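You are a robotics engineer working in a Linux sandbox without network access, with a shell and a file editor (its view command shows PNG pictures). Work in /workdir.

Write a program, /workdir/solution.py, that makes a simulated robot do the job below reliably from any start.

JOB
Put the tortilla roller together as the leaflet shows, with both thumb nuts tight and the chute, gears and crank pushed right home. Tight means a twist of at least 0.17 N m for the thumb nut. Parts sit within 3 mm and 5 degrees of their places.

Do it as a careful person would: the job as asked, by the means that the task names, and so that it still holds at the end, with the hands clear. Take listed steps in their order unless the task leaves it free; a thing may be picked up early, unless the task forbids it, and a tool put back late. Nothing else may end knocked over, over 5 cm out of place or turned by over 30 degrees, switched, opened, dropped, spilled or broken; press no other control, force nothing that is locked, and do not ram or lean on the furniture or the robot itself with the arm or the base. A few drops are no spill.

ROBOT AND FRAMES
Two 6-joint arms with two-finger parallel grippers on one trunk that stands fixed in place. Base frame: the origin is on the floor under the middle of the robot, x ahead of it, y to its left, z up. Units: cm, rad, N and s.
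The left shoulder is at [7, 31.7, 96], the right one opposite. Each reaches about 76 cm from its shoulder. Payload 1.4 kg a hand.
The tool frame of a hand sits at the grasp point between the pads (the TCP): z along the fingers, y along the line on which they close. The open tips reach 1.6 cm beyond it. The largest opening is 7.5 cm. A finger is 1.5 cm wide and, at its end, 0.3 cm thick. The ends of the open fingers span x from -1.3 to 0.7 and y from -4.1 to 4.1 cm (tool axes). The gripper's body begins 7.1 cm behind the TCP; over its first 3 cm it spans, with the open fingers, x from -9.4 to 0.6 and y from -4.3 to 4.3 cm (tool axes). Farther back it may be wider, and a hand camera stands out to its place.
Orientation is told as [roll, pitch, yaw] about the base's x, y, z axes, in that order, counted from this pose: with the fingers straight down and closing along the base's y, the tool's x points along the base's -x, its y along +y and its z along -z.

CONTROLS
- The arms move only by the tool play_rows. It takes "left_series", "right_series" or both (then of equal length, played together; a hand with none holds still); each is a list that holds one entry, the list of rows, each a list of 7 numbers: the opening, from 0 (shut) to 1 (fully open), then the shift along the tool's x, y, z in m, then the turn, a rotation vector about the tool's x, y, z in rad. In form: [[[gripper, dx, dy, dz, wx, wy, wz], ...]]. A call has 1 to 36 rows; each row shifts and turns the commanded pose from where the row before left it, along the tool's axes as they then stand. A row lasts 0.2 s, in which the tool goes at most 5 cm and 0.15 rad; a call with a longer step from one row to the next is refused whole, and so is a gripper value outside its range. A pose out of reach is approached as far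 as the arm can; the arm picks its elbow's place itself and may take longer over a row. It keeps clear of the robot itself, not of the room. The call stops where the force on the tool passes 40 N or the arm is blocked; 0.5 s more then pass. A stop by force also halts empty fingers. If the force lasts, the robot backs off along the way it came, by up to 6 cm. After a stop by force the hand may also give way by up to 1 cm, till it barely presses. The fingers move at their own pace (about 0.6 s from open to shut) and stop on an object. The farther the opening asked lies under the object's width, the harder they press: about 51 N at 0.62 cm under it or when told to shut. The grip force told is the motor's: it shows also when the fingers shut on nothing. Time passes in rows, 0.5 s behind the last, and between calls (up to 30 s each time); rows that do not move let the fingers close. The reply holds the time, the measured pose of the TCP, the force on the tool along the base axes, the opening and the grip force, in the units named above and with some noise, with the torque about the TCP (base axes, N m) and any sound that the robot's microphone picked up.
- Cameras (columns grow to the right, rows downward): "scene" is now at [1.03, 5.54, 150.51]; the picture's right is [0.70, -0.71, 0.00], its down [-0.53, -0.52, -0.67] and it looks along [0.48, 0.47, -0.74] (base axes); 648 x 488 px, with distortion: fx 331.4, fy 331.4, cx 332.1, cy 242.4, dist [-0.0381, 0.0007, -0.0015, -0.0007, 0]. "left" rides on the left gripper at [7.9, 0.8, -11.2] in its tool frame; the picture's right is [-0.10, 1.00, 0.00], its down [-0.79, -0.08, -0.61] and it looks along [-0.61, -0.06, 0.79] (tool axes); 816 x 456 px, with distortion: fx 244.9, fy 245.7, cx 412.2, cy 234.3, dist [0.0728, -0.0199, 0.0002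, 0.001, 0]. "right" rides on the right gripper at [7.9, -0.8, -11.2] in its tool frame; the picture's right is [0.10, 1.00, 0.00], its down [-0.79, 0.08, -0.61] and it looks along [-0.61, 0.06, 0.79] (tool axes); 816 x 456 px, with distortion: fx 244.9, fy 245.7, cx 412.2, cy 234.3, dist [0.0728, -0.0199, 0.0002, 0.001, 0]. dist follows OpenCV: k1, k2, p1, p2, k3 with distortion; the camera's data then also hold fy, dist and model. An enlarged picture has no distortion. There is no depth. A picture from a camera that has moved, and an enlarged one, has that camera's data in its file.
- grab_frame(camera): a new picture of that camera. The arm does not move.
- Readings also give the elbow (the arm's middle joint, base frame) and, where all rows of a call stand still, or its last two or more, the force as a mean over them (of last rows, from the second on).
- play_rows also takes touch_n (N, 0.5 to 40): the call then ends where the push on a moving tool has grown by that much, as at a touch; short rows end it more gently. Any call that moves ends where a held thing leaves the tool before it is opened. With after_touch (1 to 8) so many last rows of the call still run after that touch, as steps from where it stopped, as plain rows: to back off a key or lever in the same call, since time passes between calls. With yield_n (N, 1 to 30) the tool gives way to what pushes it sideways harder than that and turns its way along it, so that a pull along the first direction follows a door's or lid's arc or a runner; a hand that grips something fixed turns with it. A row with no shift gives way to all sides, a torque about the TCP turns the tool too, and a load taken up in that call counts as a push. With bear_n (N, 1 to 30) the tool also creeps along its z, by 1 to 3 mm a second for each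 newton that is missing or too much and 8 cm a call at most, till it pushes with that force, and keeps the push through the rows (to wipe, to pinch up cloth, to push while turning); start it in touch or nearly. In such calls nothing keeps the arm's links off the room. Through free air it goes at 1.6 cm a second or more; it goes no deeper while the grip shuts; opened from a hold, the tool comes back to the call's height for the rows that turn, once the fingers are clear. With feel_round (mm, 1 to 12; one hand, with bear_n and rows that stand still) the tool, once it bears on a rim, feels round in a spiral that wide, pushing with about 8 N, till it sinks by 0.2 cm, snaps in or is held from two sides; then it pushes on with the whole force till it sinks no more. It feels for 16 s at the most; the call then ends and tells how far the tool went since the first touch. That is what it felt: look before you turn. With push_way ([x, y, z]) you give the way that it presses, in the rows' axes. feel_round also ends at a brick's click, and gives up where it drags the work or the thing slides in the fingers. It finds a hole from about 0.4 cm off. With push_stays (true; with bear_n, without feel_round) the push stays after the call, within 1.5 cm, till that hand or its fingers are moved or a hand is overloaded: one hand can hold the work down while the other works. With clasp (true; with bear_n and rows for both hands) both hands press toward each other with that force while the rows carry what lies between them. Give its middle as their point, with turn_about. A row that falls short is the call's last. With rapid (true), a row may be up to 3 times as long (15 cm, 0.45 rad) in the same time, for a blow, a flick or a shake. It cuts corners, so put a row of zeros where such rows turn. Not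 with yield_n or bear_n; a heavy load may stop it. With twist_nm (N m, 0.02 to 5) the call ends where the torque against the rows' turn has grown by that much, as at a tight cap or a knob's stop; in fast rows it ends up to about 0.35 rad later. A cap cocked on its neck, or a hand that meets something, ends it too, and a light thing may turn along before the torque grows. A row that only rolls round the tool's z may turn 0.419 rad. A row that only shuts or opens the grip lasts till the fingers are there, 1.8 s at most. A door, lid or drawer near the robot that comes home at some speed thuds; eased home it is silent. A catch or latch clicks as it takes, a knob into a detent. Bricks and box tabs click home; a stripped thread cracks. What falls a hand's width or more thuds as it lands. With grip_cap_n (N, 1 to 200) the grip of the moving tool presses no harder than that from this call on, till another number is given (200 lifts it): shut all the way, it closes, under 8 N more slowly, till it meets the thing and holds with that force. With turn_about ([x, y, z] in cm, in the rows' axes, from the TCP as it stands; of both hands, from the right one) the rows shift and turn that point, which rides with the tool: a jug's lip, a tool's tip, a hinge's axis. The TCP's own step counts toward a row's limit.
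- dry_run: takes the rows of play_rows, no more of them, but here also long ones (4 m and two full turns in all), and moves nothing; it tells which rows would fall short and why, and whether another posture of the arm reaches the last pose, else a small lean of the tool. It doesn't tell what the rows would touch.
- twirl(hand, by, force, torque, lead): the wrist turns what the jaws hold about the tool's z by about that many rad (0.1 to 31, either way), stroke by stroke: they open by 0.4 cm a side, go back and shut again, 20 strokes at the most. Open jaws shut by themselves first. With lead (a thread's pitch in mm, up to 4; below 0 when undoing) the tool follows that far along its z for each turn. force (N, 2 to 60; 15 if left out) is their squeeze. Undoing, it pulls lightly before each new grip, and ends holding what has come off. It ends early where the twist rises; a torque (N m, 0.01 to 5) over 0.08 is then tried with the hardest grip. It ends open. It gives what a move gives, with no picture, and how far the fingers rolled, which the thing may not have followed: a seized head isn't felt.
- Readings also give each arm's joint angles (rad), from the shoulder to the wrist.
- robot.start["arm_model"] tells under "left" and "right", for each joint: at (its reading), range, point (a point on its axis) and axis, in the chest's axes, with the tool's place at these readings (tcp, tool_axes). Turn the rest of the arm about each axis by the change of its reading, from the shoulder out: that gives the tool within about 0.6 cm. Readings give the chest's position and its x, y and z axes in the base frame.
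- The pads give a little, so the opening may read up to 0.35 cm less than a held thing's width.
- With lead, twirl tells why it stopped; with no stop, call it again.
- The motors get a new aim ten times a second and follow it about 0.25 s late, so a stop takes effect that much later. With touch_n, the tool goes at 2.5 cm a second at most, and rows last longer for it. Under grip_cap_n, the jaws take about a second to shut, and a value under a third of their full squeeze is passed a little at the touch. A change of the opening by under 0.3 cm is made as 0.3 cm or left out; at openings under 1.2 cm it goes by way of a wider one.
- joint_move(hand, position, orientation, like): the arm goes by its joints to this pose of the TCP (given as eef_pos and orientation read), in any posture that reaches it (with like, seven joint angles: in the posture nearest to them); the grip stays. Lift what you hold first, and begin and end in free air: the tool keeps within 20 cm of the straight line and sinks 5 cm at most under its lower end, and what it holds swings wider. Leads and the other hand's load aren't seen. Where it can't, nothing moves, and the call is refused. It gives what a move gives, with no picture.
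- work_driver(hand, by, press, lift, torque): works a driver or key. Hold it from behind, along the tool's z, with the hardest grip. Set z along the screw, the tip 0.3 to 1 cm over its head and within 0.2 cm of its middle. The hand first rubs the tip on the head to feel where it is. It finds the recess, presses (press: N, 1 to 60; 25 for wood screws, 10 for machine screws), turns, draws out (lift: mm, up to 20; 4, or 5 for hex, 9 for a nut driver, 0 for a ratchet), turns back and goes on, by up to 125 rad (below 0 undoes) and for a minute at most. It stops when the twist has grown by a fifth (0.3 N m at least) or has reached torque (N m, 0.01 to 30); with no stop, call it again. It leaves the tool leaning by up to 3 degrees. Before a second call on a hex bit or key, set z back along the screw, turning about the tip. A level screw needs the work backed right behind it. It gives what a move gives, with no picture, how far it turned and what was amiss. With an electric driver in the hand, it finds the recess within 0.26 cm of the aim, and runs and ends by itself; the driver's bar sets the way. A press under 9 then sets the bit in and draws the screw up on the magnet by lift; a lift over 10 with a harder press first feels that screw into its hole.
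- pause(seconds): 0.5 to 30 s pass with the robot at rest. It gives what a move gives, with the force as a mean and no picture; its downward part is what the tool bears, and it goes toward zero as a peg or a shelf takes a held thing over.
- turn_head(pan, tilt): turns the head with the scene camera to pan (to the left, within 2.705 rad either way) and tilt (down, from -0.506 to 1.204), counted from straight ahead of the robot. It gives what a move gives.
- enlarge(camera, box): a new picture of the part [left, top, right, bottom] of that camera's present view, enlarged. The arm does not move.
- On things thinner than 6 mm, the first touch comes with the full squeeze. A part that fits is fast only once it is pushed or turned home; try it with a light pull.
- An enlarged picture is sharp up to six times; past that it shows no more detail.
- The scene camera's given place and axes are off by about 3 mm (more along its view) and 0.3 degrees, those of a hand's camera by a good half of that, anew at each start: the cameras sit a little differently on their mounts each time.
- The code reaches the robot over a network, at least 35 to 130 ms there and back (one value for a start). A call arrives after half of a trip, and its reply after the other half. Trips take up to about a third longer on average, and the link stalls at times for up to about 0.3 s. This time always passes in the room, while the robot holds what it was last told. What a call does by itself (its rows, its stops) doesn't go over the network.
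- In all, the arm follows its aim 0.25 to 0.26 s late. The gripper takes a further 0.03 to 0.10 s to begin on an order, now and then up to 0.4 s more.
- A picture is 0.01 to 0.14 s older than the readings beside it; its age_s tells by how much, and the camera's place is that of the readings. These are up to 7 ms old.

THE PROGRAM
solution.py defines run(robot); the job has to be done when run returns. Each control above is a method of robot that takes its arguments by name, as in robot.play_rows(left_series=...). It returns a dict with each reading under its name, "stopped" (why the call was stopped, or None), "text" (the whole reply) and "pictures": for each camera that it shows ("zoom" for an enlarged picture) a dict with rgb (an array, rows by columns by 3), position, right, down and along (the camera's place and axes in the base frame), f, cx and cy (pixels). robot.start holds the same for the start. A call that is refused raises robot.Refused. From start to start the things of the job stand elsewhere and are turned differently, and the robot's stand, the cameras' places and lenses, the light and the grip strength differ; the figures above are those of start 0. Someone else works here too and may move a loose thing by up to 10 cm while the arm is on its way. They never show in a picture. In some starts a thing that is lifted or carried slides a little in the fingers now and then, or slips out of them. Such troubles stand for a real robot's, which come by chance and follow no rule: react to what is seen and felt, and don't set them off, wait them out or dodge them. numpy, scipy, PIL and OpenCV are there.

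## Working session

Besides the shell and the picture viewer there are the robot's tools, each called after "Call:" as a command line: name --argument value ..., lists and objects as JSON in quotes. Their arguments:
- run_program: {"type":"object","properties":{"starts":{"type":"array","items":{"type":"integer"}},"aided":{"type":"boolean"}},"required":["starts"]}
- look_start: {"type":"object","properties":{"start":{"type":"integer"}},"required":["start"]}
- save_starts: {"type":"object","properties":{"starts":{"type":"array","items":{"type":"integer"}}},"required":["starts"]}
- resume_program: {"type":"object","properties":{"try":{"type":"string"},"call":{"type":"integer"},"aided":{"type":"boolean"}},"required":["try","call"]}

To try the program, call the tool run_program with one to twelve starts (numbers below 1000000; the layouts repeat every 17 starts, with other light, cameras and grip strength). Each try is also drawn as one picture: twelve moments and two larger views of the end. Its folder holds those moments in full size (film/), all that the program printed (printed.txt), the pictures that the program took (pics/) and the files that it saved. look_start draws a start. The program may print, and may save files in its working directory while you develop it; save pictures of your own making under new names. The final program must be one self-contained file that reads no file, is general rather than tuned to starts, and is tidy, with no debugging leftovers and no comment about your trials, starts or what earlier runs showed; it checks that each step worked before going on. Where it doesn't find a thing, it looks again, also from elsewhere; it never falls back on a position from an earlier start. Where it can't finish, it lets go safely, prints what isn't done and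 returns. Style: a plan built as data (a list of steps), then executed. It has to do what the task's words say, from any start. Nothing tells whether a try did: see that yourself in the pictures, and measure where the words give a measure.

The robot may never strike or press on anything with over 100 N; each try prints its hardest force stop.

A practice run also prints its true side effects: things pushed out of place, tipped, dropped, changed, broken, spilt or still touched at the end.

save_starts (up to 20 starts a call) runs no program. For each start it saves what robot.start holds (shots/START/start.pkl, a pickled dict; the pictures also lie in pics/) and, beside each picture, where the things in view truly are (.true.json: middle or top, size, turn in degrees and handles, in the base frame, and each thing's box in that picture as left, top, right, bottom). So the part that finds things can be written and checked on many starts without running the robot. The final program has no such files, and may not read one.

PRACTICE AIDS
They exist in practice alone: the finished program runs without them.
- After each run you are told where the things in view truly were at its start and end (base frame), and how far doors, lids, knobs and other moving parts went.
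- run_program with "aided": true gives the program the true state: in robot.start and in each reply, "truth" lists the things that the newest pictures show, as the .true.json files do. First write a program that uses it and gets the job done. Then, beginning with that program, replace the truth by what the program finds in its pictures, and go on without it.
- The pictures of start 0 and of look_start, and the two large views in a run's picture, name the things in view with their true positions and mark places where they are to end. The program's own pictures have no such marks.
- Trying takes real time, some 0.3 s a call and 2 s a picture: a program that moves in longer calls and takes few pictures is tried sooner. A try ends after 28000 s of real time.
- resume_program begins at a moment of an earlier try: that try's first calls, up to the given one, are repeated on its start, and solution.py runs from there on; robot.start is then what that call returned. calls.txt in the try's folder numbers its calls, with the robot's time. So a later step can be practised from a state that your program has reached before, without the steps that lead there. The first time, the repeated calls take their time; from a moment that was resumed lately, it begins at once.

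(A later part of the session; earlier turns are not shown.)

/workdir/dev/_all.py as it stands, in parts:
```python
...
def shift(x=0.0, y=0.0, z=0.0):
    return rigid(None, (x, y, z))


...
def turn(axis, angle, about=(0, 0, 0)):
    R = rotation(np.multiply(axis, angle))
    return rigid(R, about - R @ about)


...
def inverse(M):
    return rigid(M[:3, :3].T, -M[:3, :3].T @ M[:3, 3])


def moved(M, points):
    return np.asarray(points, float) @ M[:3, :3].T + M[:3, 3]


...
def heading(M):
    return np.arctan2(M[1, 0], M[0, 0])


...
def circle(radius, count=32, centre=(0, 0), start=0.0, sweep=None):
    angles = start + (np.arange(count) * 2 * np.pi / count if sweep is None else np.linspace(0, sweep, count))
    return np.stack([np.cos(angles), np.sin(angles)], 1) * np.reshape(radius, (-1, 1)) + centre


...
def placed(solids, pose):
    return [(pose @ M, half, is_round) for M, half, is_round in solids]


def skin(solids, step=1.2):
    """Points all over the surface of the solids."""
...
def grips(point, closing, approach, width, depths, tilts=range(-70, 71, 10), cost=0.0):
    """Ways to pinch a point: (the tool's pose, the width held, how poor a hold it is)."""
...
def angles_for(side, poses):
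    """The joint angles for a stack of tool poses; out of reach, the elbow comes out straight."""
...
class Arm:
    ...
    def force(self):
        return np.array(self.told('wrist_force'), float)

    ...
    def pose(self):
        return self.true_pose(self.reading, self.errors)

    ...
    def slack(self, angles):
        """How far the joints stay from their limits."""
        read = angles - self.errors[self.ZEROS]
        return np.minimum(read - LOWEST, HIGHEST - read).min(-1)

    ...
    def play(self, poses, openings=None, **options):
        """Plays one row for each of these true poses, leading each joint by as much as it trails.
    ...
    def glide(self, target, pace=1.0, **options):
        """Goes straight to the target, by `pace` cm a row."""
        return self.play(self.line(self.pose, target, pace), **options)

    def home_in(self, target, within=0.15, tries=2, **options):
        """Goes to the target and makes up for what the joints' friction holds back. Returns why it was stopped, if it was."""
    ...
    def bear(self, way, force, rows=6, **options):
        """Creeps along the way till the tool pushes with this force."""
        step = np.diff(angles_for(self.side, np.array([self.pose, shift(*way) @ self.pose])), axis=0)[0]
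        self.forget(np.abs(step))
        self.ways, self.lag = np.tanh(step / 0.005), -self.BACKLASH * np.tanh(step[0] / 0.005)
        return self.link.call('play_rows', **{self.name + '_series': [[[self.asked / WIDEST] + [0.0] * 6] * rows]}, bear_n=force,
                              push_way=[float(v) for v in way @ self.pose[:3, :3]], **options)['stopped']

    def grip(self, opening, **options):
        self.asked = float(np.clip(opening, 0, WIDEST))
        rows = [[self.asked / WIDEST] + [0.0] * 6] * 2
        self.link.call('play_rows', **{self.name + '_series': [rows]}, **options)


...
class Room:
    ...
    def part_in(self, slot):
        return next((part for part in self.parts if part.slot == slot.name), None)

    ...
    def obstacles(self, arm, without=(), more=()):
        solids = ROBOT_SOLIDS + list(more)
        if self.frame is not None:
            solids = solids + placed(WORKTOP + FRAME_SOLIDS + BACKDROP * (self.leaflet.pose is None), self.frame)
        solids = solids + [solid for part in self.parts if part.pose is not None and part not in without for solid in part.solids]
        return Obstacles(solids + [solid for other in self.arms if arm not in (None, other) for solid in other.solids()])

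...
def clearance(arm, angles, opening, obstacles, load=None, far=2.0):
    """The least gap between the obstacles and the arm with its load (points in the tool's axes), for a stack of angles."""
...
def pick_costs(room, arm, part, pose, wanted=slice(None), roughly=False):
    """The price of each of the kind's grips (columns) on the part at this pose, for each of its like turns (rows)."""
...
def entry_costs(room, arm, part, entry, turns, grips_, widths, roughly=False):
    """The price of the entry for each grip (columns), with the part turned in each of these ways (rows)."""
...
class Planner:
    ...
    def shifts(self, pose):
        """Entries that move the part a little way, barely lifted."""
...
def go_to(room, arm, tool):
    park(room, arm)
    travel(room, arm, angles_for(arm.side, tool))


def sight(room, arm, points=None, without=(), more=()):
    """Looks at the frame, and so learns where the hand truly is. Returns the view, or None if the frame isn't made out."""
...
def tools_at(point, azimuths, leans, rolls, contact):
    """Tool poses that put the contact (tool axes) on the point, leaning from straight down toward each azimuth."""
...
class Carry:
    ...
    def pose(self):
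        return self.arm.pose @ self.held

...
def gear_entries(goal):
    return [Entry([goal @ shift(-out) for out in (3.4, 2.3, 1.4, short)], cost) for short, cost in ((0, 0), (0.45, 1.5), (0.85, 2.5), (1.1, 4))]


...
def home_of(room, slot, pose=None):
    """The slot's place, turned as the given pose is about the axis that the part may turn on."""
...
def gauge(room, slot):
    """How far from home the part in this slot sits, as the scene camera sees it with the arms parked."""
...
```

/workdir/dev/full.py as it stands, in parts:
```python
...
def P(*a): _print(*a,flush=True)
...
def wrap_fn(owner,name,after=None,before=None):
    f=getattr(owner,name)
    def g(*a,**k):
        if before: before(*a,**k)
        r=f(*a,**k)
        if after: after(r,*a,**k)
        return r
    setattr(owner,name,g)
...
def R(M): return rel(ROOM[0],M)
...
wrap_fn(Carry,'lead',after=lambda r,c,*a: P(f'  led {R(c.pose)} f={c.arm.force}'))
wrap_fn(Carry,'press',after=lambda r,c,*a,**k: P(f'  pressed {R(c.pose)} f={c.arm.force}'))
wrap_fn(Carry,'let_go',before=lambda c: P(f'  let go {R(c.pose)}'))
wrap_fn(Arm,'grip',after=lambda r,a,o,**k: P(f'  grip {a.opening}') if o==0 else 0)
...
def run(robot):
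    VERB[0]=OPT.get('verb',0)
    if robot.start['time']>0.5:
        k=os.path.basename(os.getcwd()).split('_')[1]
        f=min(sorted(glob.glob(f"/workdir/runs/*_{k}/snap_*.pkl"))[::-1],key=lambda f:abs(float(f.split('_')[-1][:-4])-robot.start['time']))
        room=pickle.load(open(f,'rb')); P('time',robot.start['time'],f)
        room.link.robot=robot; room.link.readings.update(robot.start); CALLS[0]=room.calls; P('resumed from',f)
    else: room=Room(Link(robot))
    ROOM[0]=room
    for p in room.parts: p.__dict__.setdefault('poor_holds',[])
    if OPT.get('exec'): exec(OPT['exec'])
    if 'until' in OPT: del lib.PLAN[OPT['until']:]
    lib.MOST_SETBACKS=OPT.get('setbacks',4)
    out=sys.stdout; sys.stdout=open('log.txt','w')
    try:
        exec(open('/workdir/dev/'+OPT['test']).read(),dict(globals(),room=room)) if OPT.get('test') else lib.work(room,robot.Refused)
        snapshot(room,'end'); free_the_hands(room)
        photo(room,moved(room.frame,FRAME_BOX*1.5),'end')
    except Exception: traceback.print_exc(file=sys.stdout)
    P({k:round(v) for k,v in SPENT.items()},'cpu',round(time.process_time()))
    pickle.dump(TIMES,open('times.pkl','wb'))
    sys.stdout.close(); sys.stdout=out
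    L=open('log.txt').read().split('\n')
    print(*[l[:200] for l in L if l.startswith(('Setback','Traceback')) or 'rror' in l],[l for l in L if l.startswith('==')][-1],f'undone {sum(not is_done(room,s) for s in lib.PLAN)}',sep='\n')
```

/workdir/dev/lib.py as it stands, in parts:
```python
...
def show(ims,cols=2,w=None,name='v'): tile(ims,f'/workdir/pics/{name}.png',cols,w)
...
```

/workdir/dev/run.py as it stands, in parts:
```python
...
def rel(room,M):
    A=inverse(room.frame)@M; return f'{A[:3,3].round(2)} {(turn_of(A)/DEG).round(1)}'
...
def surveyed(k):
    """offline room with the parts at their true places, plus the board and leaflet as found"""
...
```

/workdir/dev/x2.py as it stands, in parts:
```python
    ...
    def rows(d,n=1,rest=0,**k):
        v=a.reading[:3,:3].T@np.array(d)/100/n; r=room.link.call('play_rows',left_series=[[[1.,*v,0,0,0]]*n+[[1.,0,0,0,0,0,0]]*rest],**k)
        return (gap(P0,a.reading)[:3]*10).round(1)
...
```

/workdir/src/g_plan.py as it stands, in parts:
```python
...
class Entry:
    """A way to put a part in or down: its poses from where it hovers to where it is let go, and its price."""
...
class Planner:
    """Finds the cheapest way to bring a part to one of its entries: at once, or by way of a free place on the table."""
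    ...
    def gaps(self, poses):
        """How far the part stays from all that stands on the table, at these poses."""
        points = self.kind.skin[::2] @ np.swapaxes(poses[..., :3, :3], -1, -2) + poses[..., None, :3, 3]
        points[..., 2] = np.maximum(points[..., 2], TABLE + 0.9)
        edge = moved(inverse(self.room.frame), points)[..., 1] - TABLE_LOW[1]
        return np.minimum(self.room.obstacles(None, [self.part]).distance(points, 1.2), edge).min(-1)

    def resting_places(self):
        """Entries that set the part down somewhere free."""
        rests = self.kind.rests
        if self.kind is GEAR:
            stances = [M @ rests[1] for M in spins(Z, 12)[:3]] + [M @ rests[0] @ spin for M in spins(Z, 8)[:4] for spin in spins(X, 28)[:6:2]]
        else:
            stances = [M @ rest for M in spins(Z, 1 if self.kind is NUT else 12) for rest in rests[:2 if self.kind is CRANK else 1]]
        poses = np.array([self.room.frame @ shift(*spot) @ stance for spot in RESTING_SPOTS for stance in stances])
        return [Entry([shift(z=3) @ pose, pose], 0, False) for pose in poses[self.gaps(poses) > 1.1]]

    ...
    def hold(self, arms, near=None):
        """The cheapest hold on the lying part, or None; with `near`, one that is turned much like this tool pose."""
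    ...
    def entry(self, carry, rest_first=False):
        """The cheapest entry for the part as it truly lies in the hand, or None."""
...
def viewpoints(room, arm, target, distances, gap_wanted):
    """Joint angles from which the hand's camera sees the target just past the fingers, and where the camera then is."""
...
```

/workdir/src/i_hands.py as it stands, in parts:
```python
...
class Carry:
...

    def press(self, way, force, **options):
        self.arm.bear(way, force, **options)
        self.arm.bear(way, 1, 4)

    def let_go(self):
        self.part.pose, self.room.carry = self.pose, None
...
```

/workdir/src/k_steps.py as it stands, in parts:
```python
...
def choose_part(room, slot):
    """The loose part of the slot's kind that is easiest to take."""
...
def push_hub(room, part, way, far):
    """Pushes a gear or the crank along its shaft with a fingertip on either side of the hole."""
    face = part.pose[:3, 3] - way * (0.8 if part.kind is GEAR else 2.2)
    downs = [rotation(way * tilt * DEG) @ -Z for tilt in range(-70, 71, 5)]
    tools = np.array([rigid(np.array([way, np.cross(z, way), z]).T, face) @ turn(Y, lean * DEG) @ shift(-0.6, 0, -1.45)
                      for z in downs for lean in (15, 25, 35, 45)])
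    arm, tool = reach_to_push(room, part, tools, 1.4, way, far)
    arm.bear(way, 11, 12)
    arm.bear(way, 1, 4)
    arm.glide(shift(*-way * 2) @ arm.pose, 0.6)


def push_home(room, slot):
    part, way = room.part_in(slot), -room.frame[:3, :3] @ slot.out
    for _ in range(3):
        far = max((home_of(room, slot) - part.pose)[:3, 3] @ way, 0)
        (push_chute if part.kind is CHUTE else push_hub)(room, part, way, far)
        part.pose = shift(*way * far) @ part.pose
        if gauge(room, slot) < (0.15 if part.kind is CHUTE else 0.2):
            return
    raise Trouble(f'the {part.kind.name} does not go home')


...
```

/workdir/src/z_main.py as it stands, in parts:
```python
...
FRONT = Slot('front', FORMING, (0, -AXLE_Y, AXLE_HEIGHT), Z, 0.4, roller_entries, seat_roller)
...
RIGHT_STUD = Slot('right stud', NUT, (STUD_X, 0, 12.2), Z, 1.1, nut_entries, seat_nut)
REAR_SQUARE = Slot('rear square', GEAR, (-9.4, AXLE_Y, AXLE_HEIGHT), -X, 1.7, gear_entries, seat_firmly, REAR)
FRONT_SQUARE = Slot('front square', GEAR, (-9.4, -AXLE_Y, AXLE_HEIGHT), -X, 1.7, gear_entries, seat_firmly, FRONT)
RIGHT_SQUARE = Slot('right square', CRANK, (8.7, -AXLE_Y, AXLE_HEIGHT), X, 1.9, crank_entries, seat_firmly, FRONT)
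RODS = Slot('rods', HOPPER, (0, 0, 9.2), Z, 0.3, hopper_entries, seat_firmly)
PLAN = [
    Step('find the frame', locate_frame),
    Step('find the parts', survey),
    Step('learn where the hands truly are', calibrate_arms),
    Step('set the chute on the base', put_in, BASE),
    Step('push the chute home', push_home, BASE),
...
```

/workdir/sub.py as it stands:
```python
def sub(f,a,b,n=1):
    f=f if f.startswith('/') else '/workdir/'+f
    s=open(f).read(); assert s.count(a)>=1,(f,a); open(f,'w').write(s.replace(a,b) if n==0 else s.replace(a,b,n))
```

View /workdir/pics/v.png

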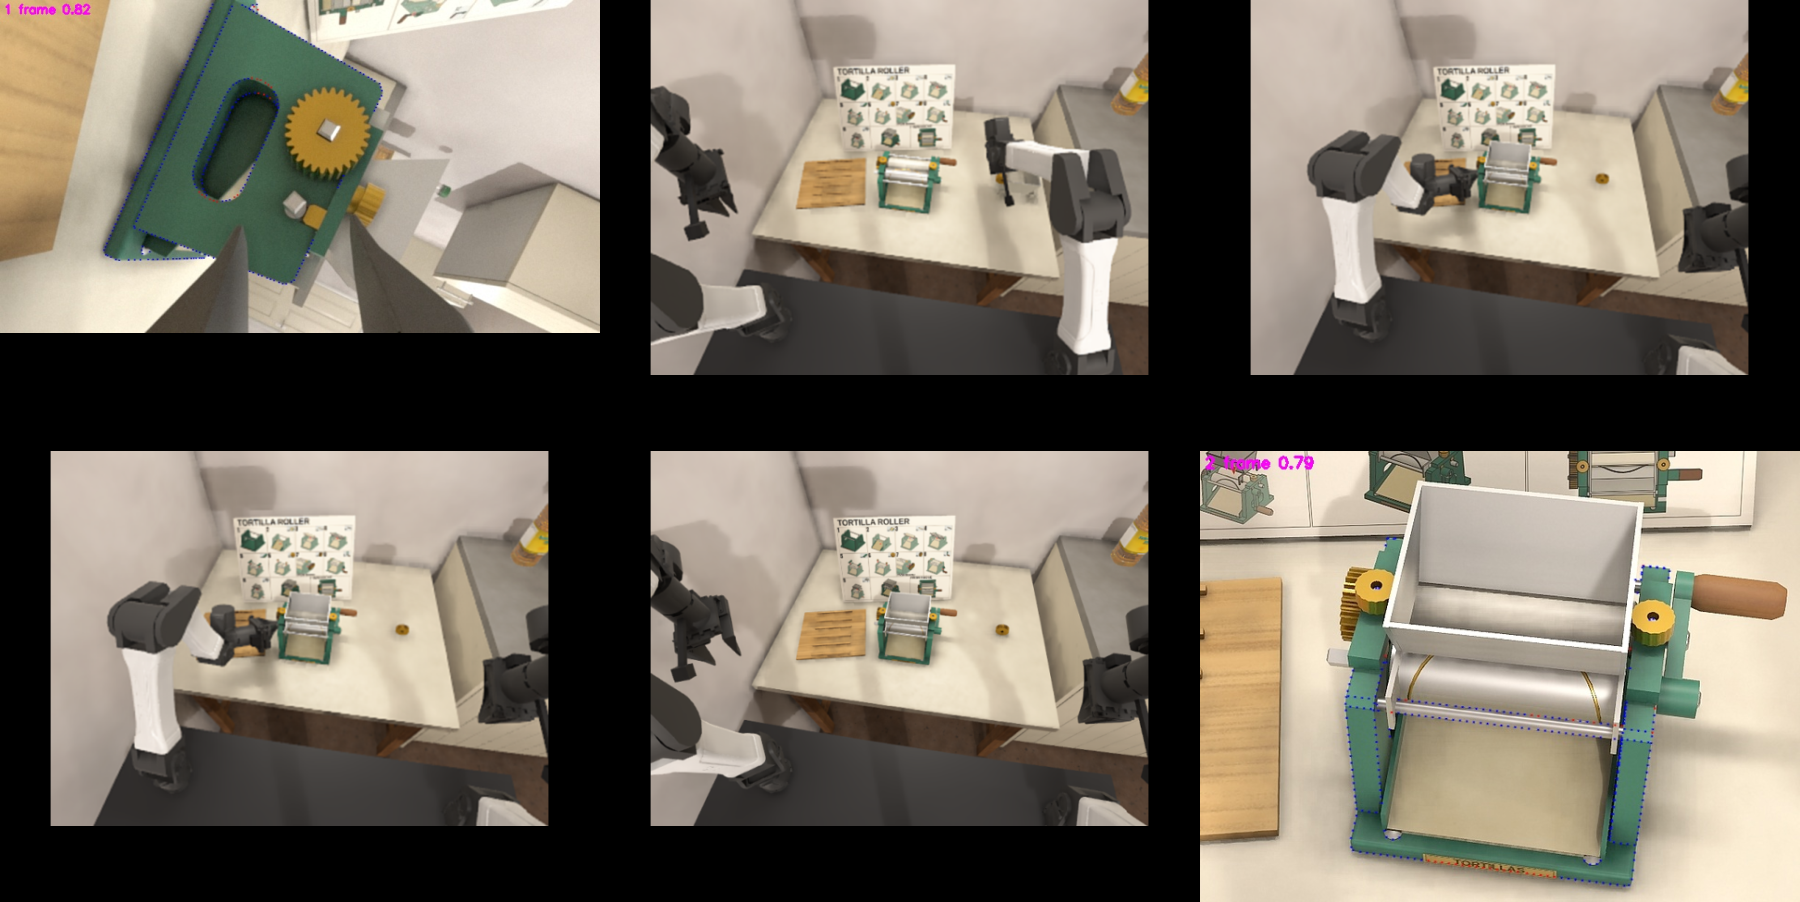

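```bash
cd /workdir && cat > dev/x_pull.py <<'E'
F=room.frame; FX=F[:3,0]
room.part_in(FRONT_SQUARE).pose=F@shift(32,7,2)
def ramp(a,way,limit,n=14,step=0.12):
    p0=a.pose; rows=[]
    for k in range(1,n+1):
        a.play([shift(*way*step)@a.pose]*2) if 0 else a.play([shift(*way*step*k)@p0]*3)
        rows.append((round((a.pose-p0)[:3,3]@way,2),round(-a.force@way,1)))
        if 'sound' in a.link.readings['text'] or 'click' in a.link.readings['text']: P(a.link.readings['text'][-200:])
        if abs(a.force@way)>limit: break
    P('   ramp',[(float(x),float(y)) for x,y in rows]); a.play([p0]*2)
def test(a,slot,T,width,way):
    a.asked=width+1; a.grip(a.asked); go_to(room,a,T@shift(z=-3)); sight(room,a); a.glide(T,0.5); a.home_in(T,0.1); a.grip(0)
    P('pull'); ramp(a,-way,8,6)
    P('push'); ramp(a,way,27)
    P('pull'); ramp(a,-way,8,6)
    P('push'); ramp(a,way,12)
    a.grip(width+1); a.glide(a.pose@shift(z=-3)); gauge(room,slot)
L,Rr=room.arms
g=room.part_in(REAR_SQUARE); e=gear_entries(home_of(room,REAR_SQUARE,g.pose))[0]
c=entry_costs(room,L,g,e,GEAR.alike,GEAR.grips,GEAR.widths)+GEAR.costs+9*(GEAR.widths<3); s,w=np.unravel_index(c.argmin(),c.shape)
T=e.poses[-1]@GEAR.alike[s]@GEAR.grips[w]; P(c.min(),inverse(F)@T)
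test(L,REAR_SQUARE,T,4.0,FX)
tools=tools_at(moved(F,(10.1,-2.1,9.5)),heading(F)+np.arange(90,200,10)*DEG,np.arange(40,91,10)*DEG,np.arange(-90,91,15)*DEG,np.array([0,0,1.1]))
tools=tools[np.abs(tools[:,:3,1]@FX)<0.15]
ang=angles_for(-1,tools); ok=(Rr.slack(ang)>0.1)&(clearance(Rr,ang,3.2,room.obstacles(None))>0.1); tools=tools[ok]
T=tools[np.argmax(tools[:,:3,2]@-FX)]; P(rel(room,T),(inverse(F)@T)[:3,2])
test(Rr,RIGHT_SQUARE,T,2.2,-FX)
E
sed -i "s/\[l for l in L if l.startswith('==')\]\[-1\]/*[l for l in L if l.startswith('==')][-1:]/" dev/full.py
```

```text
(no output)
```

Call:
resume_program --try "036_start4" --call 686

```text
start 4: the program ran to its end; ended at 1188 s after 68 calls; force stops 2, the hardest at 49 N; side effects: none; picture: runs/038_start4/film.png
truly, at the start (base frame, cm): tortilla chute middle [57.0, -10.9, 76.9], turned -78.0 degrees; plain roller middle [60.1, 36.4, 76.8], turned -77.0 degrees; forming roller middle [53.2, 34.3, 76.8], turned -77.0 degrees; bearing bar middle [35.6, 17.8, 75.0], turned -171.0 degrees; bearing bar middle [37.9, -11.1, 75.0], turned 47.0 degrees; roller gear middle [44.2, 52.5, 76.1], turned -1.0 degrees; roller gear middle [45.5, 34.9, 76.8], turned 70.0 degrees; roller crank middle [40.3, -20.3, 75.1], turned -81.0 degrees; dough hopper middle [62.4, -29.6, 77.9], turned 179.0 degrees; thumb nut middle [37.2, 6.4, 74.8], turned -78.0 degrees; thumb nut middle [38.1, 2.0, 74.8], turned -18.0 degrees; drying board middle [52.9, 34.5, 74.7], turned -77.0 degrees
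truly, at the end (base frame, cm): tortilla chute middle [53.3, 7.9, 78.1], turned -90.0 degrees; plain roller middle [56.6, 8.2, 83.5], turned -90.0 degrees; forming roller middle [52.4, 7.8, 83.5], turned -90.0 degrees; bearing bar middle [54.5, 15.8, 85.2], turned -92.0 degrees; bearing bar middle [54.5, 0.2, 85.2], turned 89.0 degrees; roller gear middle [61.8, -24.7, 76.0], turned 172.0 degrees; roller gear middle [56.5, 17.4, 83.4], turned -90.0 degrees; roller crank middle [55.6, -3.8, 84.4], turned -89.0 degrees; dough hopper middle [54.2, 7.8, 88.5], turned -86.0 degrees; thumb nut middle [54.5, 15.8, 87.0], turned -141.0 degrees; thumb nut middle [54.5, 0.2, 87.0], turned -71.0 degrees; drying board middle [52.9, 34.5, 74.7], turned -77.0 degrees
time 1090.5 /workdir/runs/036_start4/snap_1090.6.pkl
resumed from /workdir/runs/036_start4/snap_1090.6.pkl
== end (call 752, t=1186, real 133)
undone 0
```

```bash
cd /workdir && grep -v 'fit#' runs/038_start4/log.txt | grep -v 'call.*{} .*  $' | cut -c1-300
```

```text
inf [[-0.    -1.     0.    -9.4  ]
 [-0.985  0.     0.17   1.552]
 [-0.17   0.    -0.985 11.587]
 [ 0.     0.     0.     1.   ]]
   call691 left {} p=[54.6, 18.18, 89.19] f=[-5.5, 2.0, 12.6] tq=[-0.26, -0.05, 0.03] o=5.02 g=0.0 stopped in row 7 (left hand): the force on the tool passed its limit a 
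  grip 0.79
pull
   call697 left {} p=[54.66, 20.03, 88.32] f=[-1.6, 0.4, -0.2] tq=[0.02, -0.01, -0.03] o=0.0 g=41.0 stopped in row 2 (left hand): the held thing left the tool; the comman 
   ramp [(-0.09, 4.0), (-0.01, 3.3), (0.09, 6.3), (0.11, 7.7), (2.99, -0.4), (0.67, -0.6)]
push
   ramp [(0.03, 2.2), (0.06, 3.0), (0.13, 2.3), (0.18, 6.3), (0.28, 5.7), (0.36, 7.8), (0.46, 7.7), (0.56, 10.1), (0.6, 11.6), (0.71, 12.7), (0.81, 14.7), (0.89, 17.1), (1.02, 17.9), (1.12, 20.4)]
pull
   ramp [(-0.1, -15.1)]
push
   ramp [(0.03, 19.1)]
[11.18 -2.1   9.69] [ 129.9  -17.1 -109. ] [-0.985  0.    -0.174]
  grip 2.05
pull
   ramp [(0.02, 0.3), (0.19, 0.3), (0.36, 1.2), (0.48, 1.0), (0.6, 0.9), (0.76, 0.7)]
push
   ramp [(0.08, 3.6), (0.18, 7.5), (0.27, 8.9), (0.37, 11.6), (0.49, 17.4), (0.59, 21.6), (0.73, 25.5), (0.84, 29.4)]
pull
   ramp [(0.03, -13.9)]
push
   ramp [(0.02, 16.2)]
== end (call 752, t=1186, real 133)
{'play_rows': 127, 'n_play_rows': 62, 'enlarge': 5, 'n_enlarge': 5, 'grab_frame': 1, 'n_grab_frame': 1} cpu 3
```

```bash
cd /workdir && cat > dev/x_pull.py <<'E'
F=room.frame; FX=F[:3,0]
room.part_in(FRONT_SQUARE).pose=F@shift(32,7,2)
def ramp(a,way,limit,n=14,step=0.15):
    p0=a.pose; rows=[]
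    for k in range(1,n+1):
        a.play([shift(*way*step*k)@p0]*3)
        rows.append((round((a.pose-T)[:3,3]@FX,2),round(-a.force@way,1)))
        if -a.force@way>limit: break
    P('   ramp',[(float(x),float(y)) for x,y in rows])
def test(a,slot,T,width,way):
    a.asked=width+1; a.grip(a.asked); go_to(room,a,T@shift(z=-3)); sight(room,a); a.glide(T,0.5); a.home_in(T,0.1); a.grip(0)
    P('push'); ramp(a,way,29); a.play([a.pose]*5); P(a.force)
    P('pull'); ramp(a,-way,10,12)
    P('push'); ramp(a,way,8,20)
    a.grip(width+1); a.glide(a.pose@shift(z=-3))
L,Rr=room.arms
tools=tools_at(moved(F,(10.1,-2.1,9.5)),heading(F)+np.arange(90,200,10)*DEG,np.arange(40,91,10)*DEG,np.arange(-90,91,15)*DEG,np.array([0,0,1.1]))
tools=tools[np.abs(tools[:,:3,1]@FX)<0.15]
ang=angles_for(-1,tools); ok=(Rr.slack(ang)>0.1)&(clearance(Rr,ang,3.2,room.obstacles(None))>0.1); tools=tools[ok]
T=tools[np.argmax(tools[:,:3,2]@-FX)]
test(Rr,RIGHT_SQUARE,T,2.2,-FX)
g=room.part_in(REAR_SQUARE); e=gear_entries(home_of(room,REAR_SQUARE,g.pose))[0]
tools=tools_at(moved(F,(-9.9,2.1,9.5)),heading(F)+np.arange(-20,70,10)*DEG,np.arange(40,91,10)*DEG,np.arange(-180,181,15)*DEG,np.array([0,0,1.2]))
tools=tools[np.abs(tools[:,:3,1]@FX)<0.1]
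ang=angles_for(1,tools); ok=(L.slack(ang)>0.1)&(clearance(L,ang,4.8,room.obstacles(None,[g]))>0.1); tools=tools[ok]
T=tools[np.argmax(tools[:,:3,2]@FX)]; P(inverse(F)@T)
test(L,REAR_SQUARE,T,4.0,FX)
E
```

```text
(no output)
```

Call:
resume_program --try "036_start4" --call 686

```text
start 4: the program ran to its end; ended at 1203 s after 81 calls; force stops 0; side effects: none; picture: runs/039_start4/film.png
truly, at the start (base frame, cm): tortilla chute middle [57.0, -10.9, 76.9], turned -78.0 degrees; plain roller middle [60.1, 36.4, 76.8], turned -77.0 degrees; forming roller middle [53.2, 34.3, 76.8], turned -77.0 degrees; bearing bar middle [35.6, 17.8, 75.0], turned -171.0 degrees; bearing bar middle [37.9, -11.1, 75.0], turned 47.0 degrees; roller gear middle [44.2, 52.5, 76.1], turned -1.0 degrees; roller gear middle [45.5, 34.9, 76.8], turned 70.0 degrees; roller crank middle [40.3, -20.3, 75.1], turned -81.0 degrees; dough hopper middle [62.4, -29.6, 77.9], turned 179.0 degrees; thumb nut middle [37.2, 6.4, 74.8], turned -78.0 degrees; thumb nut middle [38.1, 2.0, 74.8], turned -18.0 degrees; drying board middle [52.9, 34.5, 74.7], turned -77.0 degrees
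truly, at the end (base frame, cm): tortilla chute middle [53.3, 7.9, 78.1], turned -90.0 degrees; plain roller middle [56.6, 8.2, 83.5], turned -90.0 degrees; forming roller middle [52.4, 7.8, 83.5], turned -90.0 degrees; bearing bar middle [54.5, 15.8, 85.2], turned -92.0 degrees; bearing bar middle [54.5, 0.2, 85.2], turned 89.0 degrees; roller gear middle [61.8, -24.7, 76.0], turned 172.0 degrees; roller gear middle [56.6, 17.4, 83.4], turned -91.0 degrees; roller crank middle [55.4, -4.8, 84.2], turned -92.0 degrees; dough hopper middle [54.5, 7.8, 87.1], turned -89.0 degrees; thumb nut middle [54.5, 15.8, 87.0], turned -140.0 degrees; thumb nut middle [54.5, 0.2, 87.0], turned -71.0 degrees; drying board middle [52.9, 34.5, 74.7], turned -77.0 degrees
time 1090.5 /workdir/runs/036_start4/snap_1090.6.pkl
resumed from /workdir/runs/036_start4/snap_1090.6.pkl
== end (call 764, t=1199, real 211)
undone 0
```

```bash
cd /workdir && grep -v 'fit#' runs/039_start4/log.txt | grep -v 'call.*{} .*  $' | cut -c1-400
```

```text
  grip 2.07
push
   ramp [(-0.03, 5.0), (-0.11, 8.4), (-0.26, 13.4), (-0.42, 18.7), (-0.53, 24.8), (-0.68, 28.5), (-0.81, 34.7)]
[ -7.  -34.6   5.5]
pull
   ramp [(-0.73, -30.7), (-0.62, -28.0), (-0.5, -24.1), (-0.35, -17.6), (-0.23, -12.9), (-0.07, -7.5), (0.08, -2.4), (0.26, 0.4), (0.57, 1.6), (0.68, 2.0), (0.87, 1.7), (1.03, 0.8)]
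push
   ramp [(0.95, 0.7), (0.7, 1.4), (0.54, 0.9), (0.45, 1.2), (0.28, 1.5), (0.07, 0.9), (0.04, 2.2), (-0.08, 5.0), (-0.22, 9.0)]
   NOTE 724 ["right hand out of reach, approached as far as the arm can: row 1 (row 1: the arm can't take that pose from this posture; short by 0.0 cm and 0.052 rad)"]
[[  0.236  -0.061   0.97  -11.064]
 [ -0.838  -0.519   0.171   1.895]
 [  0.492  -0.853  -0.174   9.708]
 [  0.      0.      0.      1.   ]]
  grip 4.01
push
   ramp [(0.08, 3.0), (0.18, 2.5), (0.3, 3.8), (0.44, 9.4), (0.58, 12.0), (0.72, 17.6), (0.87, 18.1), (1.01, 21.9), (1.17, 27.1), (1.3, 29.6)]
[-15.5  29.    1.2]
pull
   ramp [(1.23, -26.9), (1.1, -25.6), (0.98, -20.3), (0.86, -20.7), (0.71, -13.8), (0.56, -9.3), (0.39, -5.0), (0.24, -2.8), (0.1, 1.6), (-0.15, 2.3), (-0.4, 1.7), (-0.45, -0.0)]
push
   ramp [(-0.39, -1.8), (-0.19, 2.1), (0.11, 1.5), (0.12, 0.4), (0.24, 5.4), (0.32, 0.6), (0.49, 9.5)]
== end (call 764, t=1199, real 211)
{'play_rows': 212, 'n_play_rows': 77, 'enlarge': 3, 'n_enlarge': 3, 'grab_frame': 1, 'n_grab_frame': 1} cpu 2
```

```bash
cd /workdir && python - <<'E'
from sub import sub
sub('src/z_main.py',"(-9.4, AXLE_Y","(-9.45, AXLE_Y")
sub('src/z_main.py',"(-9.4, -AXLE_Y","(-9.45, -AXLE_Y")
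sub('src/z_main.py',"(8.7, -AXLE_Y","(8.62, -AXLE_Y")
sub('src/k_steps.py',"arm.bear(way, 11, 12)","arm.bear(way, 8, 12)")
sub('src/k_steps.py',"(0.15 if part.kind is CHUTE else 0.2)","0.17")
sub('src/g_plan.py',"return [Entry([shift(z=3) @ pose, pose], 0, False) for pose in poses[self.gaps(poses) > 1.1]]",
"return [Entry([shift(z=3) @ pose, pose], 4 * (self.kind is GEAR and abs(pose[2, 0]) < 0.5), False) for pose in poses[self.gaps(poses) > 1.1]]")
sub('src/i_hands.py','''    def press(self, way, force, **options):
        self.arm.bear(way, force, **options)
        self.arm.bear(way, 1, 4)

''','')
sub('dev/full.py',"wrap_fn(Carry,'press',after=lambda r,c,*a,**k: P(f'  pressed {R(c.pose)} f={c.arm.force}'))\n","")
E
cat > dev/t18.py <<'E'
from run import *
class C: pass
SL=[s.slot for s in PLAN if s.action is put_in]
def simulate(k,spin=(.4,1.1),room=None,verbose=False):
    room=room or surveyed(k); out=f'{k:2d}'; t0=time.process_time()
    room.hands=[a for a in room.arms if len(viewpoints(room,a,moved(room.frame,(0,0,7)),(32,40),6)[0])>3]
    for slot in SL:
        goal=home_of(room,slot)@turn(X,spin[slot.shaft is FRONT] if slot.shaft else 0)
        try: p=choose_part(room,slot)
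        except Trouble: out+=' ?'; continue
        out+=f' {slot.kind.name[:2]}:'
        for it in range(6):
            pl=Planner(room,p,slot.entries(goal)); h=pl.hold(room.hands)
            if h is None: out+='NONE'; break
            c=C(); c.arm=h.arm; c.held=inverse(h.grip); c.width=h.width; c.firm=h.firm; c.lay=p.pose@h.same; e=pl.entry(c)
            if e is None: out+='NOENTRY'; break
            out+=f'{h.arm.name[0]}{h.cost:.0f}'+('' if e.final else '>' if h.firm else '~')
            if verbose: print(slot.name,rel(room,p.pose),h.arm.name,round(h.cost,1),rel(room,e.poses[-1]))
            if e.final: break
            p.pose=e.poses[-1]
        p.pose=goal; p.slot=slot.name
    print(out,f'{time.process_time()-t0:.0f}s',flush=True)
if __name__=='__main__':
    for k in map(int,sys.argv[1:]): simulate(k,verbose=len(sys.argv)==2)
E
cd dev; export OMP_NUM_THREADS=1 OPENBLAS_NUM_THREADS=1; (python t18.py 0 1 2 3 4 5 6 7 8 > /tmp/a.txt 2>&1 &  python t18.py 9 10 11 12 13 14 15 16 >/tmp/b.txt 2>&1; wait); cat /tmp/a.txt /tmp/b.txt
```

```text
 0 ch:l11>l2 pl:l2 fo:l5 ba:l2 ba:l2 nu:l1 nu:l1 ge:l2 ge:l6 cr:l6 ho:l1 6s
 1 ch:r1 pl:l2 fo:l4 ba:l2 ba:NONE nu:l1 nu:l1 ge:l2 ge:l2 cr:r6 ho:r1 6s
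 2 ch:r11>r2 pl:l2 fo:l4 ba:l2 ba:r2 nu:l1 nu:r1 ge:l2 ge:l4 cr:r6 ho:r1 6s
 3 ch:r2 pl:l2 fo:l4 ba:l2 ba:r2 nu:l1 nu:r1 ge:l2 ge:l2 cr:r6 ho:r1 6s
 4 ch:r1 pl:l2 fo:l4 ba:l2 ba:l2 nu:l1 nu:r1 ge:l2 ge:l7 cr:r6 ho:r1 5s
 5 ch:r1 pl:l4 fo:l4 ba:l2 ba:l3 nu:l1 nu:l1 ge:l3 ge:l2 cr:r6 ho:r1 5s
 6 ch:r11>r2 pl:NONE fo:l4 ba:l2 ba:r2 nu:l1 nu:r1 ge:l2 ge:l2 cr:r6 ho:r1 7s
 7 ch:r1 pl:l23~l3 fo:l4 ba:l2 ba:r2 nu:l1 nu:r1 ge:l2 ge:l2 cr:r6 ho:r1 8s
 8 ch:r11>l2 pl:l21~l3 fo:l4 ba:l2 ba:l3 nu:l1 nu:r1 ge:l2 ge:l2 cr:r6 ho:r1 8s
 9 ch:r12>l2 pl:l2 fo:l4 ba:l2 ba:r3 nu:l1 nu:r1 ge:l2 ge:l2 cr:r6 ho:r1 6s
10 ch:r2 pl:l3 fo:l4 ba:l2 ba:l2 nu:l1 nu:r1 ge:l2 ge:l2 cr:r6 ho:r1 6s
11 ch:r31>r31>r31>r31>r31>r31> pl:l2 fo:l4 ba:l2 ba:r2 nu:l1 nu:r1 ge:l2 ge:l2 cr:r6 ho:r1 8s
12 ch:r31>r30>r30>r30>r30>r30> pl:l2 fo:l4 ba:l2 ba:l22~l2 nu:l1 nu:l1 ge:l3 ge:l2 cr:r6 ho:r1 8s
13 ch:r2 pl:NONE fo:l4 ba:l2 ba:l22~r2 nu:l1 nu:r1 ge:l2 ge:l2 cr:r6 ho:r1 7s
14 ch:r1 pl:l21~l3 fo:l4 ba:l2 ba:NONE nu:l1 nu:r1 ge:l3 ge:l2 cr:r6 ho:r1 6s
15 ch:r10>l2 pl:l2 fo:l4 ba:l2 ba:l23~l3 nu:l1 nu:r1 ge:l2 ge:l2 cr:r6 ho:r1 7s
16 ch:r1 pl:l2 fo:l4 ba:l2 ba:r10>l3 nu:l1 nu:l1 ge:l2 ge:l2 cr:r6 ho:r1 7s
```

```bash
cd /workdir/dev; export OMP_NUM_THREADS=1; python t18.py 11 | head -7; python t18.py 12 | head -4; cat > t33.py <<'E'
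from t18 import *
ims=[]
for k in (1,6,11,12,13,14):
    room=surveyed(k); Fi=inverse(room.frame); s=5.5
    im=np.full((int(105*s),int(112*s),3),255,np.uint8)
    def px(p): q=moved(Fi,p); return np.int32(np.stack([(q[...,0]+56)*s,(42-q[...,1])*s],-1))
    for part in room.parts+[None]:
        for so in (part.solids if part else placed(FRAME_SOLIDS,room.frame)):
            cv2.polylines(im,[cv2.convexHull(px(skin([so],2)))],True,(0,120,0) if part is None else (0,0,200) if part.kind in(PLAIN,BAR,CHUTE) else (120,120,120),1)
    for sd in(1,-1):
        c=px(np.array([6,30*sd,0.])); cv2.circle(im,tuple(c),6,(255,0,0),-1); cv2.circle(im,tuple(c),int(66*s),(255,200,200),1)
    cv2.polylines(im,[px(moved(room.frame,[(-46,-25,0),(47,-25,0),(47,43,0),(-46,43,0)]))],True,(0,0,0))
    ch=[p for p in room.parts if p.kind is CHUTE][0]; cv2.circle(im,tuple(px(moved(ch.pose,(0,7,0)))),4,(0,0,0),-1)
    cv2.putText(im,str(k),(5,25),0,1,(0,0,0),2); ims.append(im)
    print(k,[(p.kind.name[:3],moved(Fi,p.centre)[:2].round(0).tolist(),round(heading(Fi@p.pose)/DEG)) for p in room.parts if p.kind in(PLAIN,FORMING,BAR,CHUTE)],'shoulders',moved(Fi,[(6,30,0),(6,-30,0)])[:,:2].round(0).tolist())
show(ims,3)
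E
python t33.py
```

```text
base [16.68  6.78 -0.  ] [  0.1  -0.1 175.4] right 30.6 [18.  5.  0.] [  0.   0. 180.]
base [18.  5.  0.] [  0.   0. 180.] right 30.6 [18.  5.  0.] [  0.   0. 180.]
base [18.  5.  0.] [  0.   0. 180.] right 30.6 [18.  5.  0.] [  0.   0. 180.]
base [18.  5.  0.] [  0.   0. 180.] right 30.6 [18.  5.  0.] [  0.   0. 180.]
base [18.  5.  0.] [  0.   0. 180.] right 30.6 [18.  5.  0.] [  0.   0. 180.]
base [18.  5.  0.] [  0.   0. 180.] right 30.6 [18.  5.  0.] [  0.   0. 180.]
rear [-31.51   4.19   2.83] [0.1 0.  8.4] left 1.8 [0.  2.1 9.5] [40. -0.  0.]
base [19.6   5.05  0.01] [ -0.   -0.1 178.9] right 30.5 [18. -2.  0.] [  0.   0. 180.]
base [18. -2.  0.] [  0.   0. 180.] right 30.3 [18. -2.  0.] [  0.   0. 180.]
base [18. -2.  0.] [  0.   0. 180.] right 30.3 [18. -2.  0.] [  0.   0. 180.]
base [18. -2.  0.] [  0.   0. 180.] right 30.3 [18. -2.  0.] [  0.   0. 180.]
1 [('chu', [18.0, 4.0], -2), ('pla', [-28.0, 10.0], 3), ('for', [-27.0, 2.0], 3), ('bar', [1.0, 14.0], -71), ('bar', [-5.0, -18.0], -28)] shoulders [[-22.0, -49.0], [38.0, -49.0]]
6 [('chu', [22.0, 4.0], 156), ('pla', [-28.0, 12.0], 5), ('for', [-27.0, 4.0], 5), ('bar', [13.0, -17.0], -1), ('bar', [-17.0, -17.0], 145)] shoulders [[-26.0, -49.0], [34.0, -47.0]]
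11 [('chu', [17.0, 7.0], 175), ('pla', [-32.0, 4.0], 8), ('for', [-30.0, -3.0], 8), ('bar', [16.0, -7.0], -10), ('bar', [10.0, -17.0], 57)] shoulders [[-22.0, -48.0], [38.0, -48.0]]
12 [('chu', [20.0, 5.0], 179), ('pla', [-30.0, -1.0], 0), ('for', [-30.0, -8.0], 0), ('bar', [-11.0, -4.0], -175), ('bar', [20.0, -12.0], 24)] shoulders [[-12.0, -54.0], [48.0, -54.0]]
13 [('chu', [19.0, 15.0], -14), ('pla', [-19.0, 17.0], -8), ('for', [-26.0, -1.0], 1), ('bar', [12.0, -2.0], -8), ('bar', [-6.0, -13.0], -94)] shoulders [[-32.0, -48.0], [28.0, -47.0]]
14 [('chu', [20.0, 3.0], 1), ('pla', [-16.0, 11.0], 138), ('for', [-27.0, -4.0], 0), ('bar', [8.0, 11.0], -62), ('bar', [15.0, -16.0], -122)] shoulders [[-21.0, -49.0], [39.0, -48.0]]
```

View /workdir/pics/v.png

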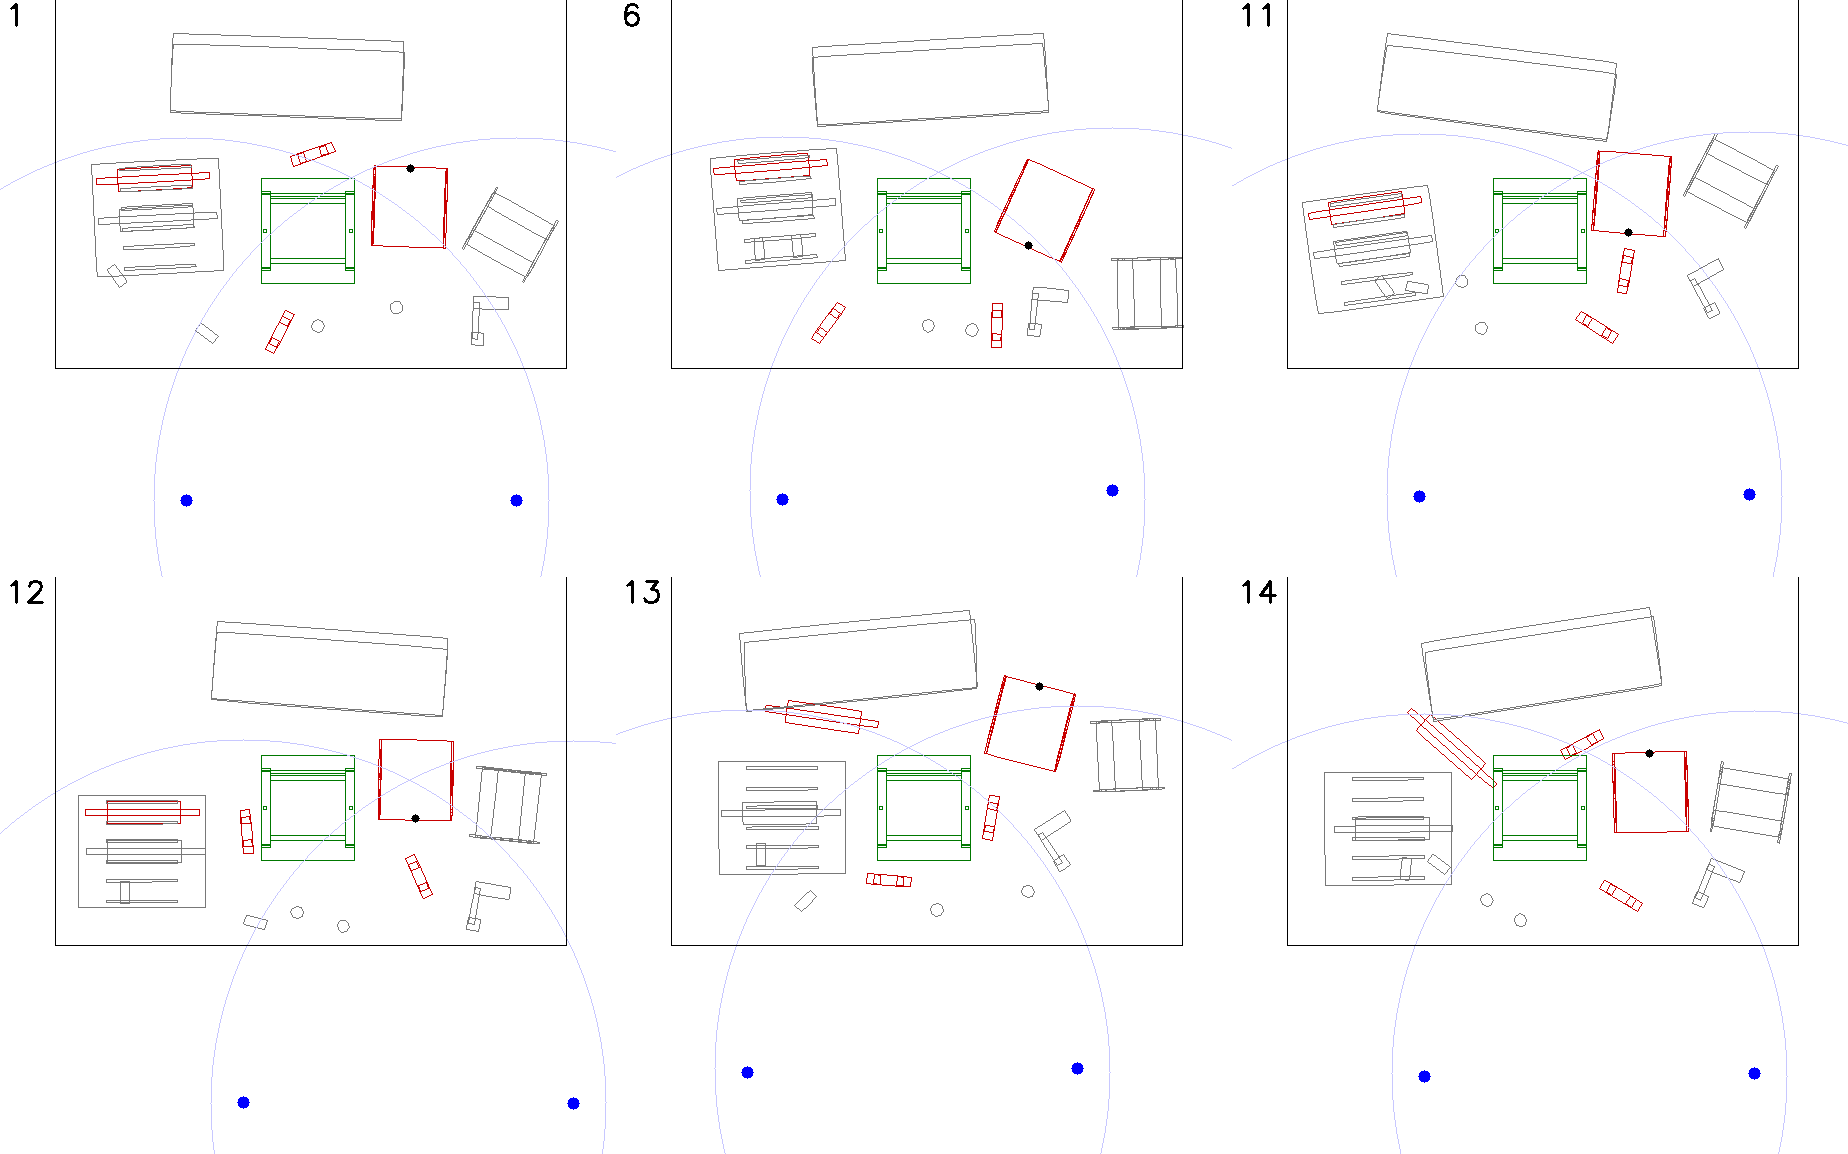

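```bash
cd /workdir/dev; export OMP_NUM_THREADS=1; cat > t34.py <<'E'
from t18 import *
def upto(room,slot_last):
    for slot in SL[:SL.index(slot_last)]:
        if slot.kind is BAR: continue
        p=[p for p in room.parts if p.kind is slot.kind and p.slot is None][0]; p.pose=home_of(room,slot); p.slot=slot.name
for k in (1,14):
    room=surveyed(k); upto(room,LEFT_WALL); Fi=inverse(room.frame)
    p=max((p for p in room.parts if p.kind is BAR),key=lambda p:moved(Fi,p.centre)[1]); ob=room.obstacles(None,[p])
    for a in room.arms:
      for y in (-3.3,0,3.3):
        pt=moved(p.pose,(0,y,1.6))
        T=tools_at(pt,heading(room.frame)+np.arange(-20,200,7)*DEG,np.arange(20,91,5)*DEG,np.arange(-180,180,10)*DEG,np.array([0,0,1.2]))
        q=angles_for(a.side,T); ok=a.slack(q)>0.05; T,q=T[ok],q[ok]
        if not len(T): continue
        c=clearance(a,q,2.5,ob); ok=c>0.3; T=T[ok]; c=c[ok]; q=q[ok]
        L=inverse(p.pose)@T; print(k,a.name,moved(Fi,pt).round(0),len(T))
        for nm,sc in(('closing along X',np.abs(L[:,0,1])),('closing along Z',np.abs(L[:,2,1]))):
            if len(T): i=np.argmax(sc); print('    ',nm,'y',L[i,:3,1].round(2),'z',L[i,:3,2].round(2),'x',L[i,:3,0].round(2),'clear',c[i].round(1),'slack',a.slack(q[i]).round(2))
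for k in (6,13):
    room=surveyed(k); upto(room,REAR); Fi=inverse(room.frame); a=room.arms[0]
    p=[p for p in room.parts if p.kind is PLAIN][0]; pc=pick_costs(room,a,p,p.pose); pr=pick_costs(room,a,p,p.pose,roughly=True)
    print(k,'firm',np.isfinite(pc[:,PLAIN.costs<SLIGHT]).sum(),np.isfinite(pr[:,PLAIN.costs<SLIGHT]).sum(),'slight',np.isfinite(pc[:,PLAIN.costs>=SLIGHT]).sum(),np.isfinite(pr[:,PLAIN.costs>=SLIGHT]).sum())
    for i in np.argsort(pc,axis=None)[:3]:
        s,w=np.unravel_index(i,pc.shape); T=inverse(p.pose)@p.pose@PLAIN.alike[s]@PLAIN.grips[w]; print(pc[s,w].round(1),T[:3,3].round(1),T[:3,2].round(2),T[:3,1].round(2))
    room.hands=room.arms; print('shifts',len(Planner(room,p,[]).shifts(p.pose)))
E
python t34.py; grep -h -A1 'entry final=True' ../runs/02[5-9]_*/log.txt | head -0; grep -h -B1 -A6 'hold plain\|hold forming' ../runs/027_start4/log.txt | grep 'call\|grip' | head; grep -h 'led.*f=' ../runs/02[67]_start4/log.txt | head -12
```

```text
1 left [-2. 13.  2.] 0
1 left [ 1. 14.  2.] 0
1 left [ 4. 15.  2.] 0
1 right [-2. 13.  2.] 0
1 right [ 1. 14.  2.] 0
1 right [ 4. 15.  2.] 0
14 left [ 5. 10.  2.] 0
14 left [ 8. 11.  2.] 0
14 left [11. 13.  2.] 0
14 right [ 5. 10.  2.] 0
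14 right [ 8. 11.  2.] 26
     closing along X y [-0.34 -0.64  0.69] z [-0.79 -0.2  -0.58] x [ 0.51 -0.74 -0.44] clear 0.4 slack 0.47
     closing along Z y [-0.3  -0.2   0.93] z [-0.82 -0.45 -0.36] x [ 0.49 -0.87 -0.03] clear 0.5 slack 0.39
14 right [11. 13.  2.] 156
     closing along X y [ 0.8  -0.28 -0.54] z [-0.59 -0.54 -0.59] x [-0.12  0.79 -0.6 ] clear 0.6 slack 0.14
     closing along Z y [ 0.3   0.2  -0.93] z [-0.82 -0.45 -0.36] x [-0.49  0.87  0.03] clear 0.4 slack 0.22
6 firm 0 293 slight 22 464
10.6 [ 8.7 -0.4  0.7] [ 0.17  0.49 -0.85] [0.   0.87 0.5 ]
10.6 [-7.8 -0.4  0.7] [ 0.    0.5  -0.87] [-0.   -0.87 -0.5 ]
10.6 [-7.8 -0.5  0.7] [ 0.    0.64 -0.77] [-0.   -0.77 -0.64]
shifts 32
13 firm 0 211 slight 0 318
inf [-0.6  0.   0.1] [ 0.77 -0.   -0.64] [-0.  1.  0.]
inf [-0.2  0.   0.6] [ 0.77 -0.   -0.64] [ 0. -1.  0.]
inf [-0.6  0.   0.2] [ 0.64 -0.   -0.77] [-0.  1.  0.]
shifts 24
  led [ 7.69  0.08 11.66] [ 0.5 -0.1  0.1] f=[ 0.4  0.1 -0.1]
  led [ 7.72  0.06 11.43] [ 0.1 -0.1  0. ] f=[ 0.7 -0.6  0.6]
```

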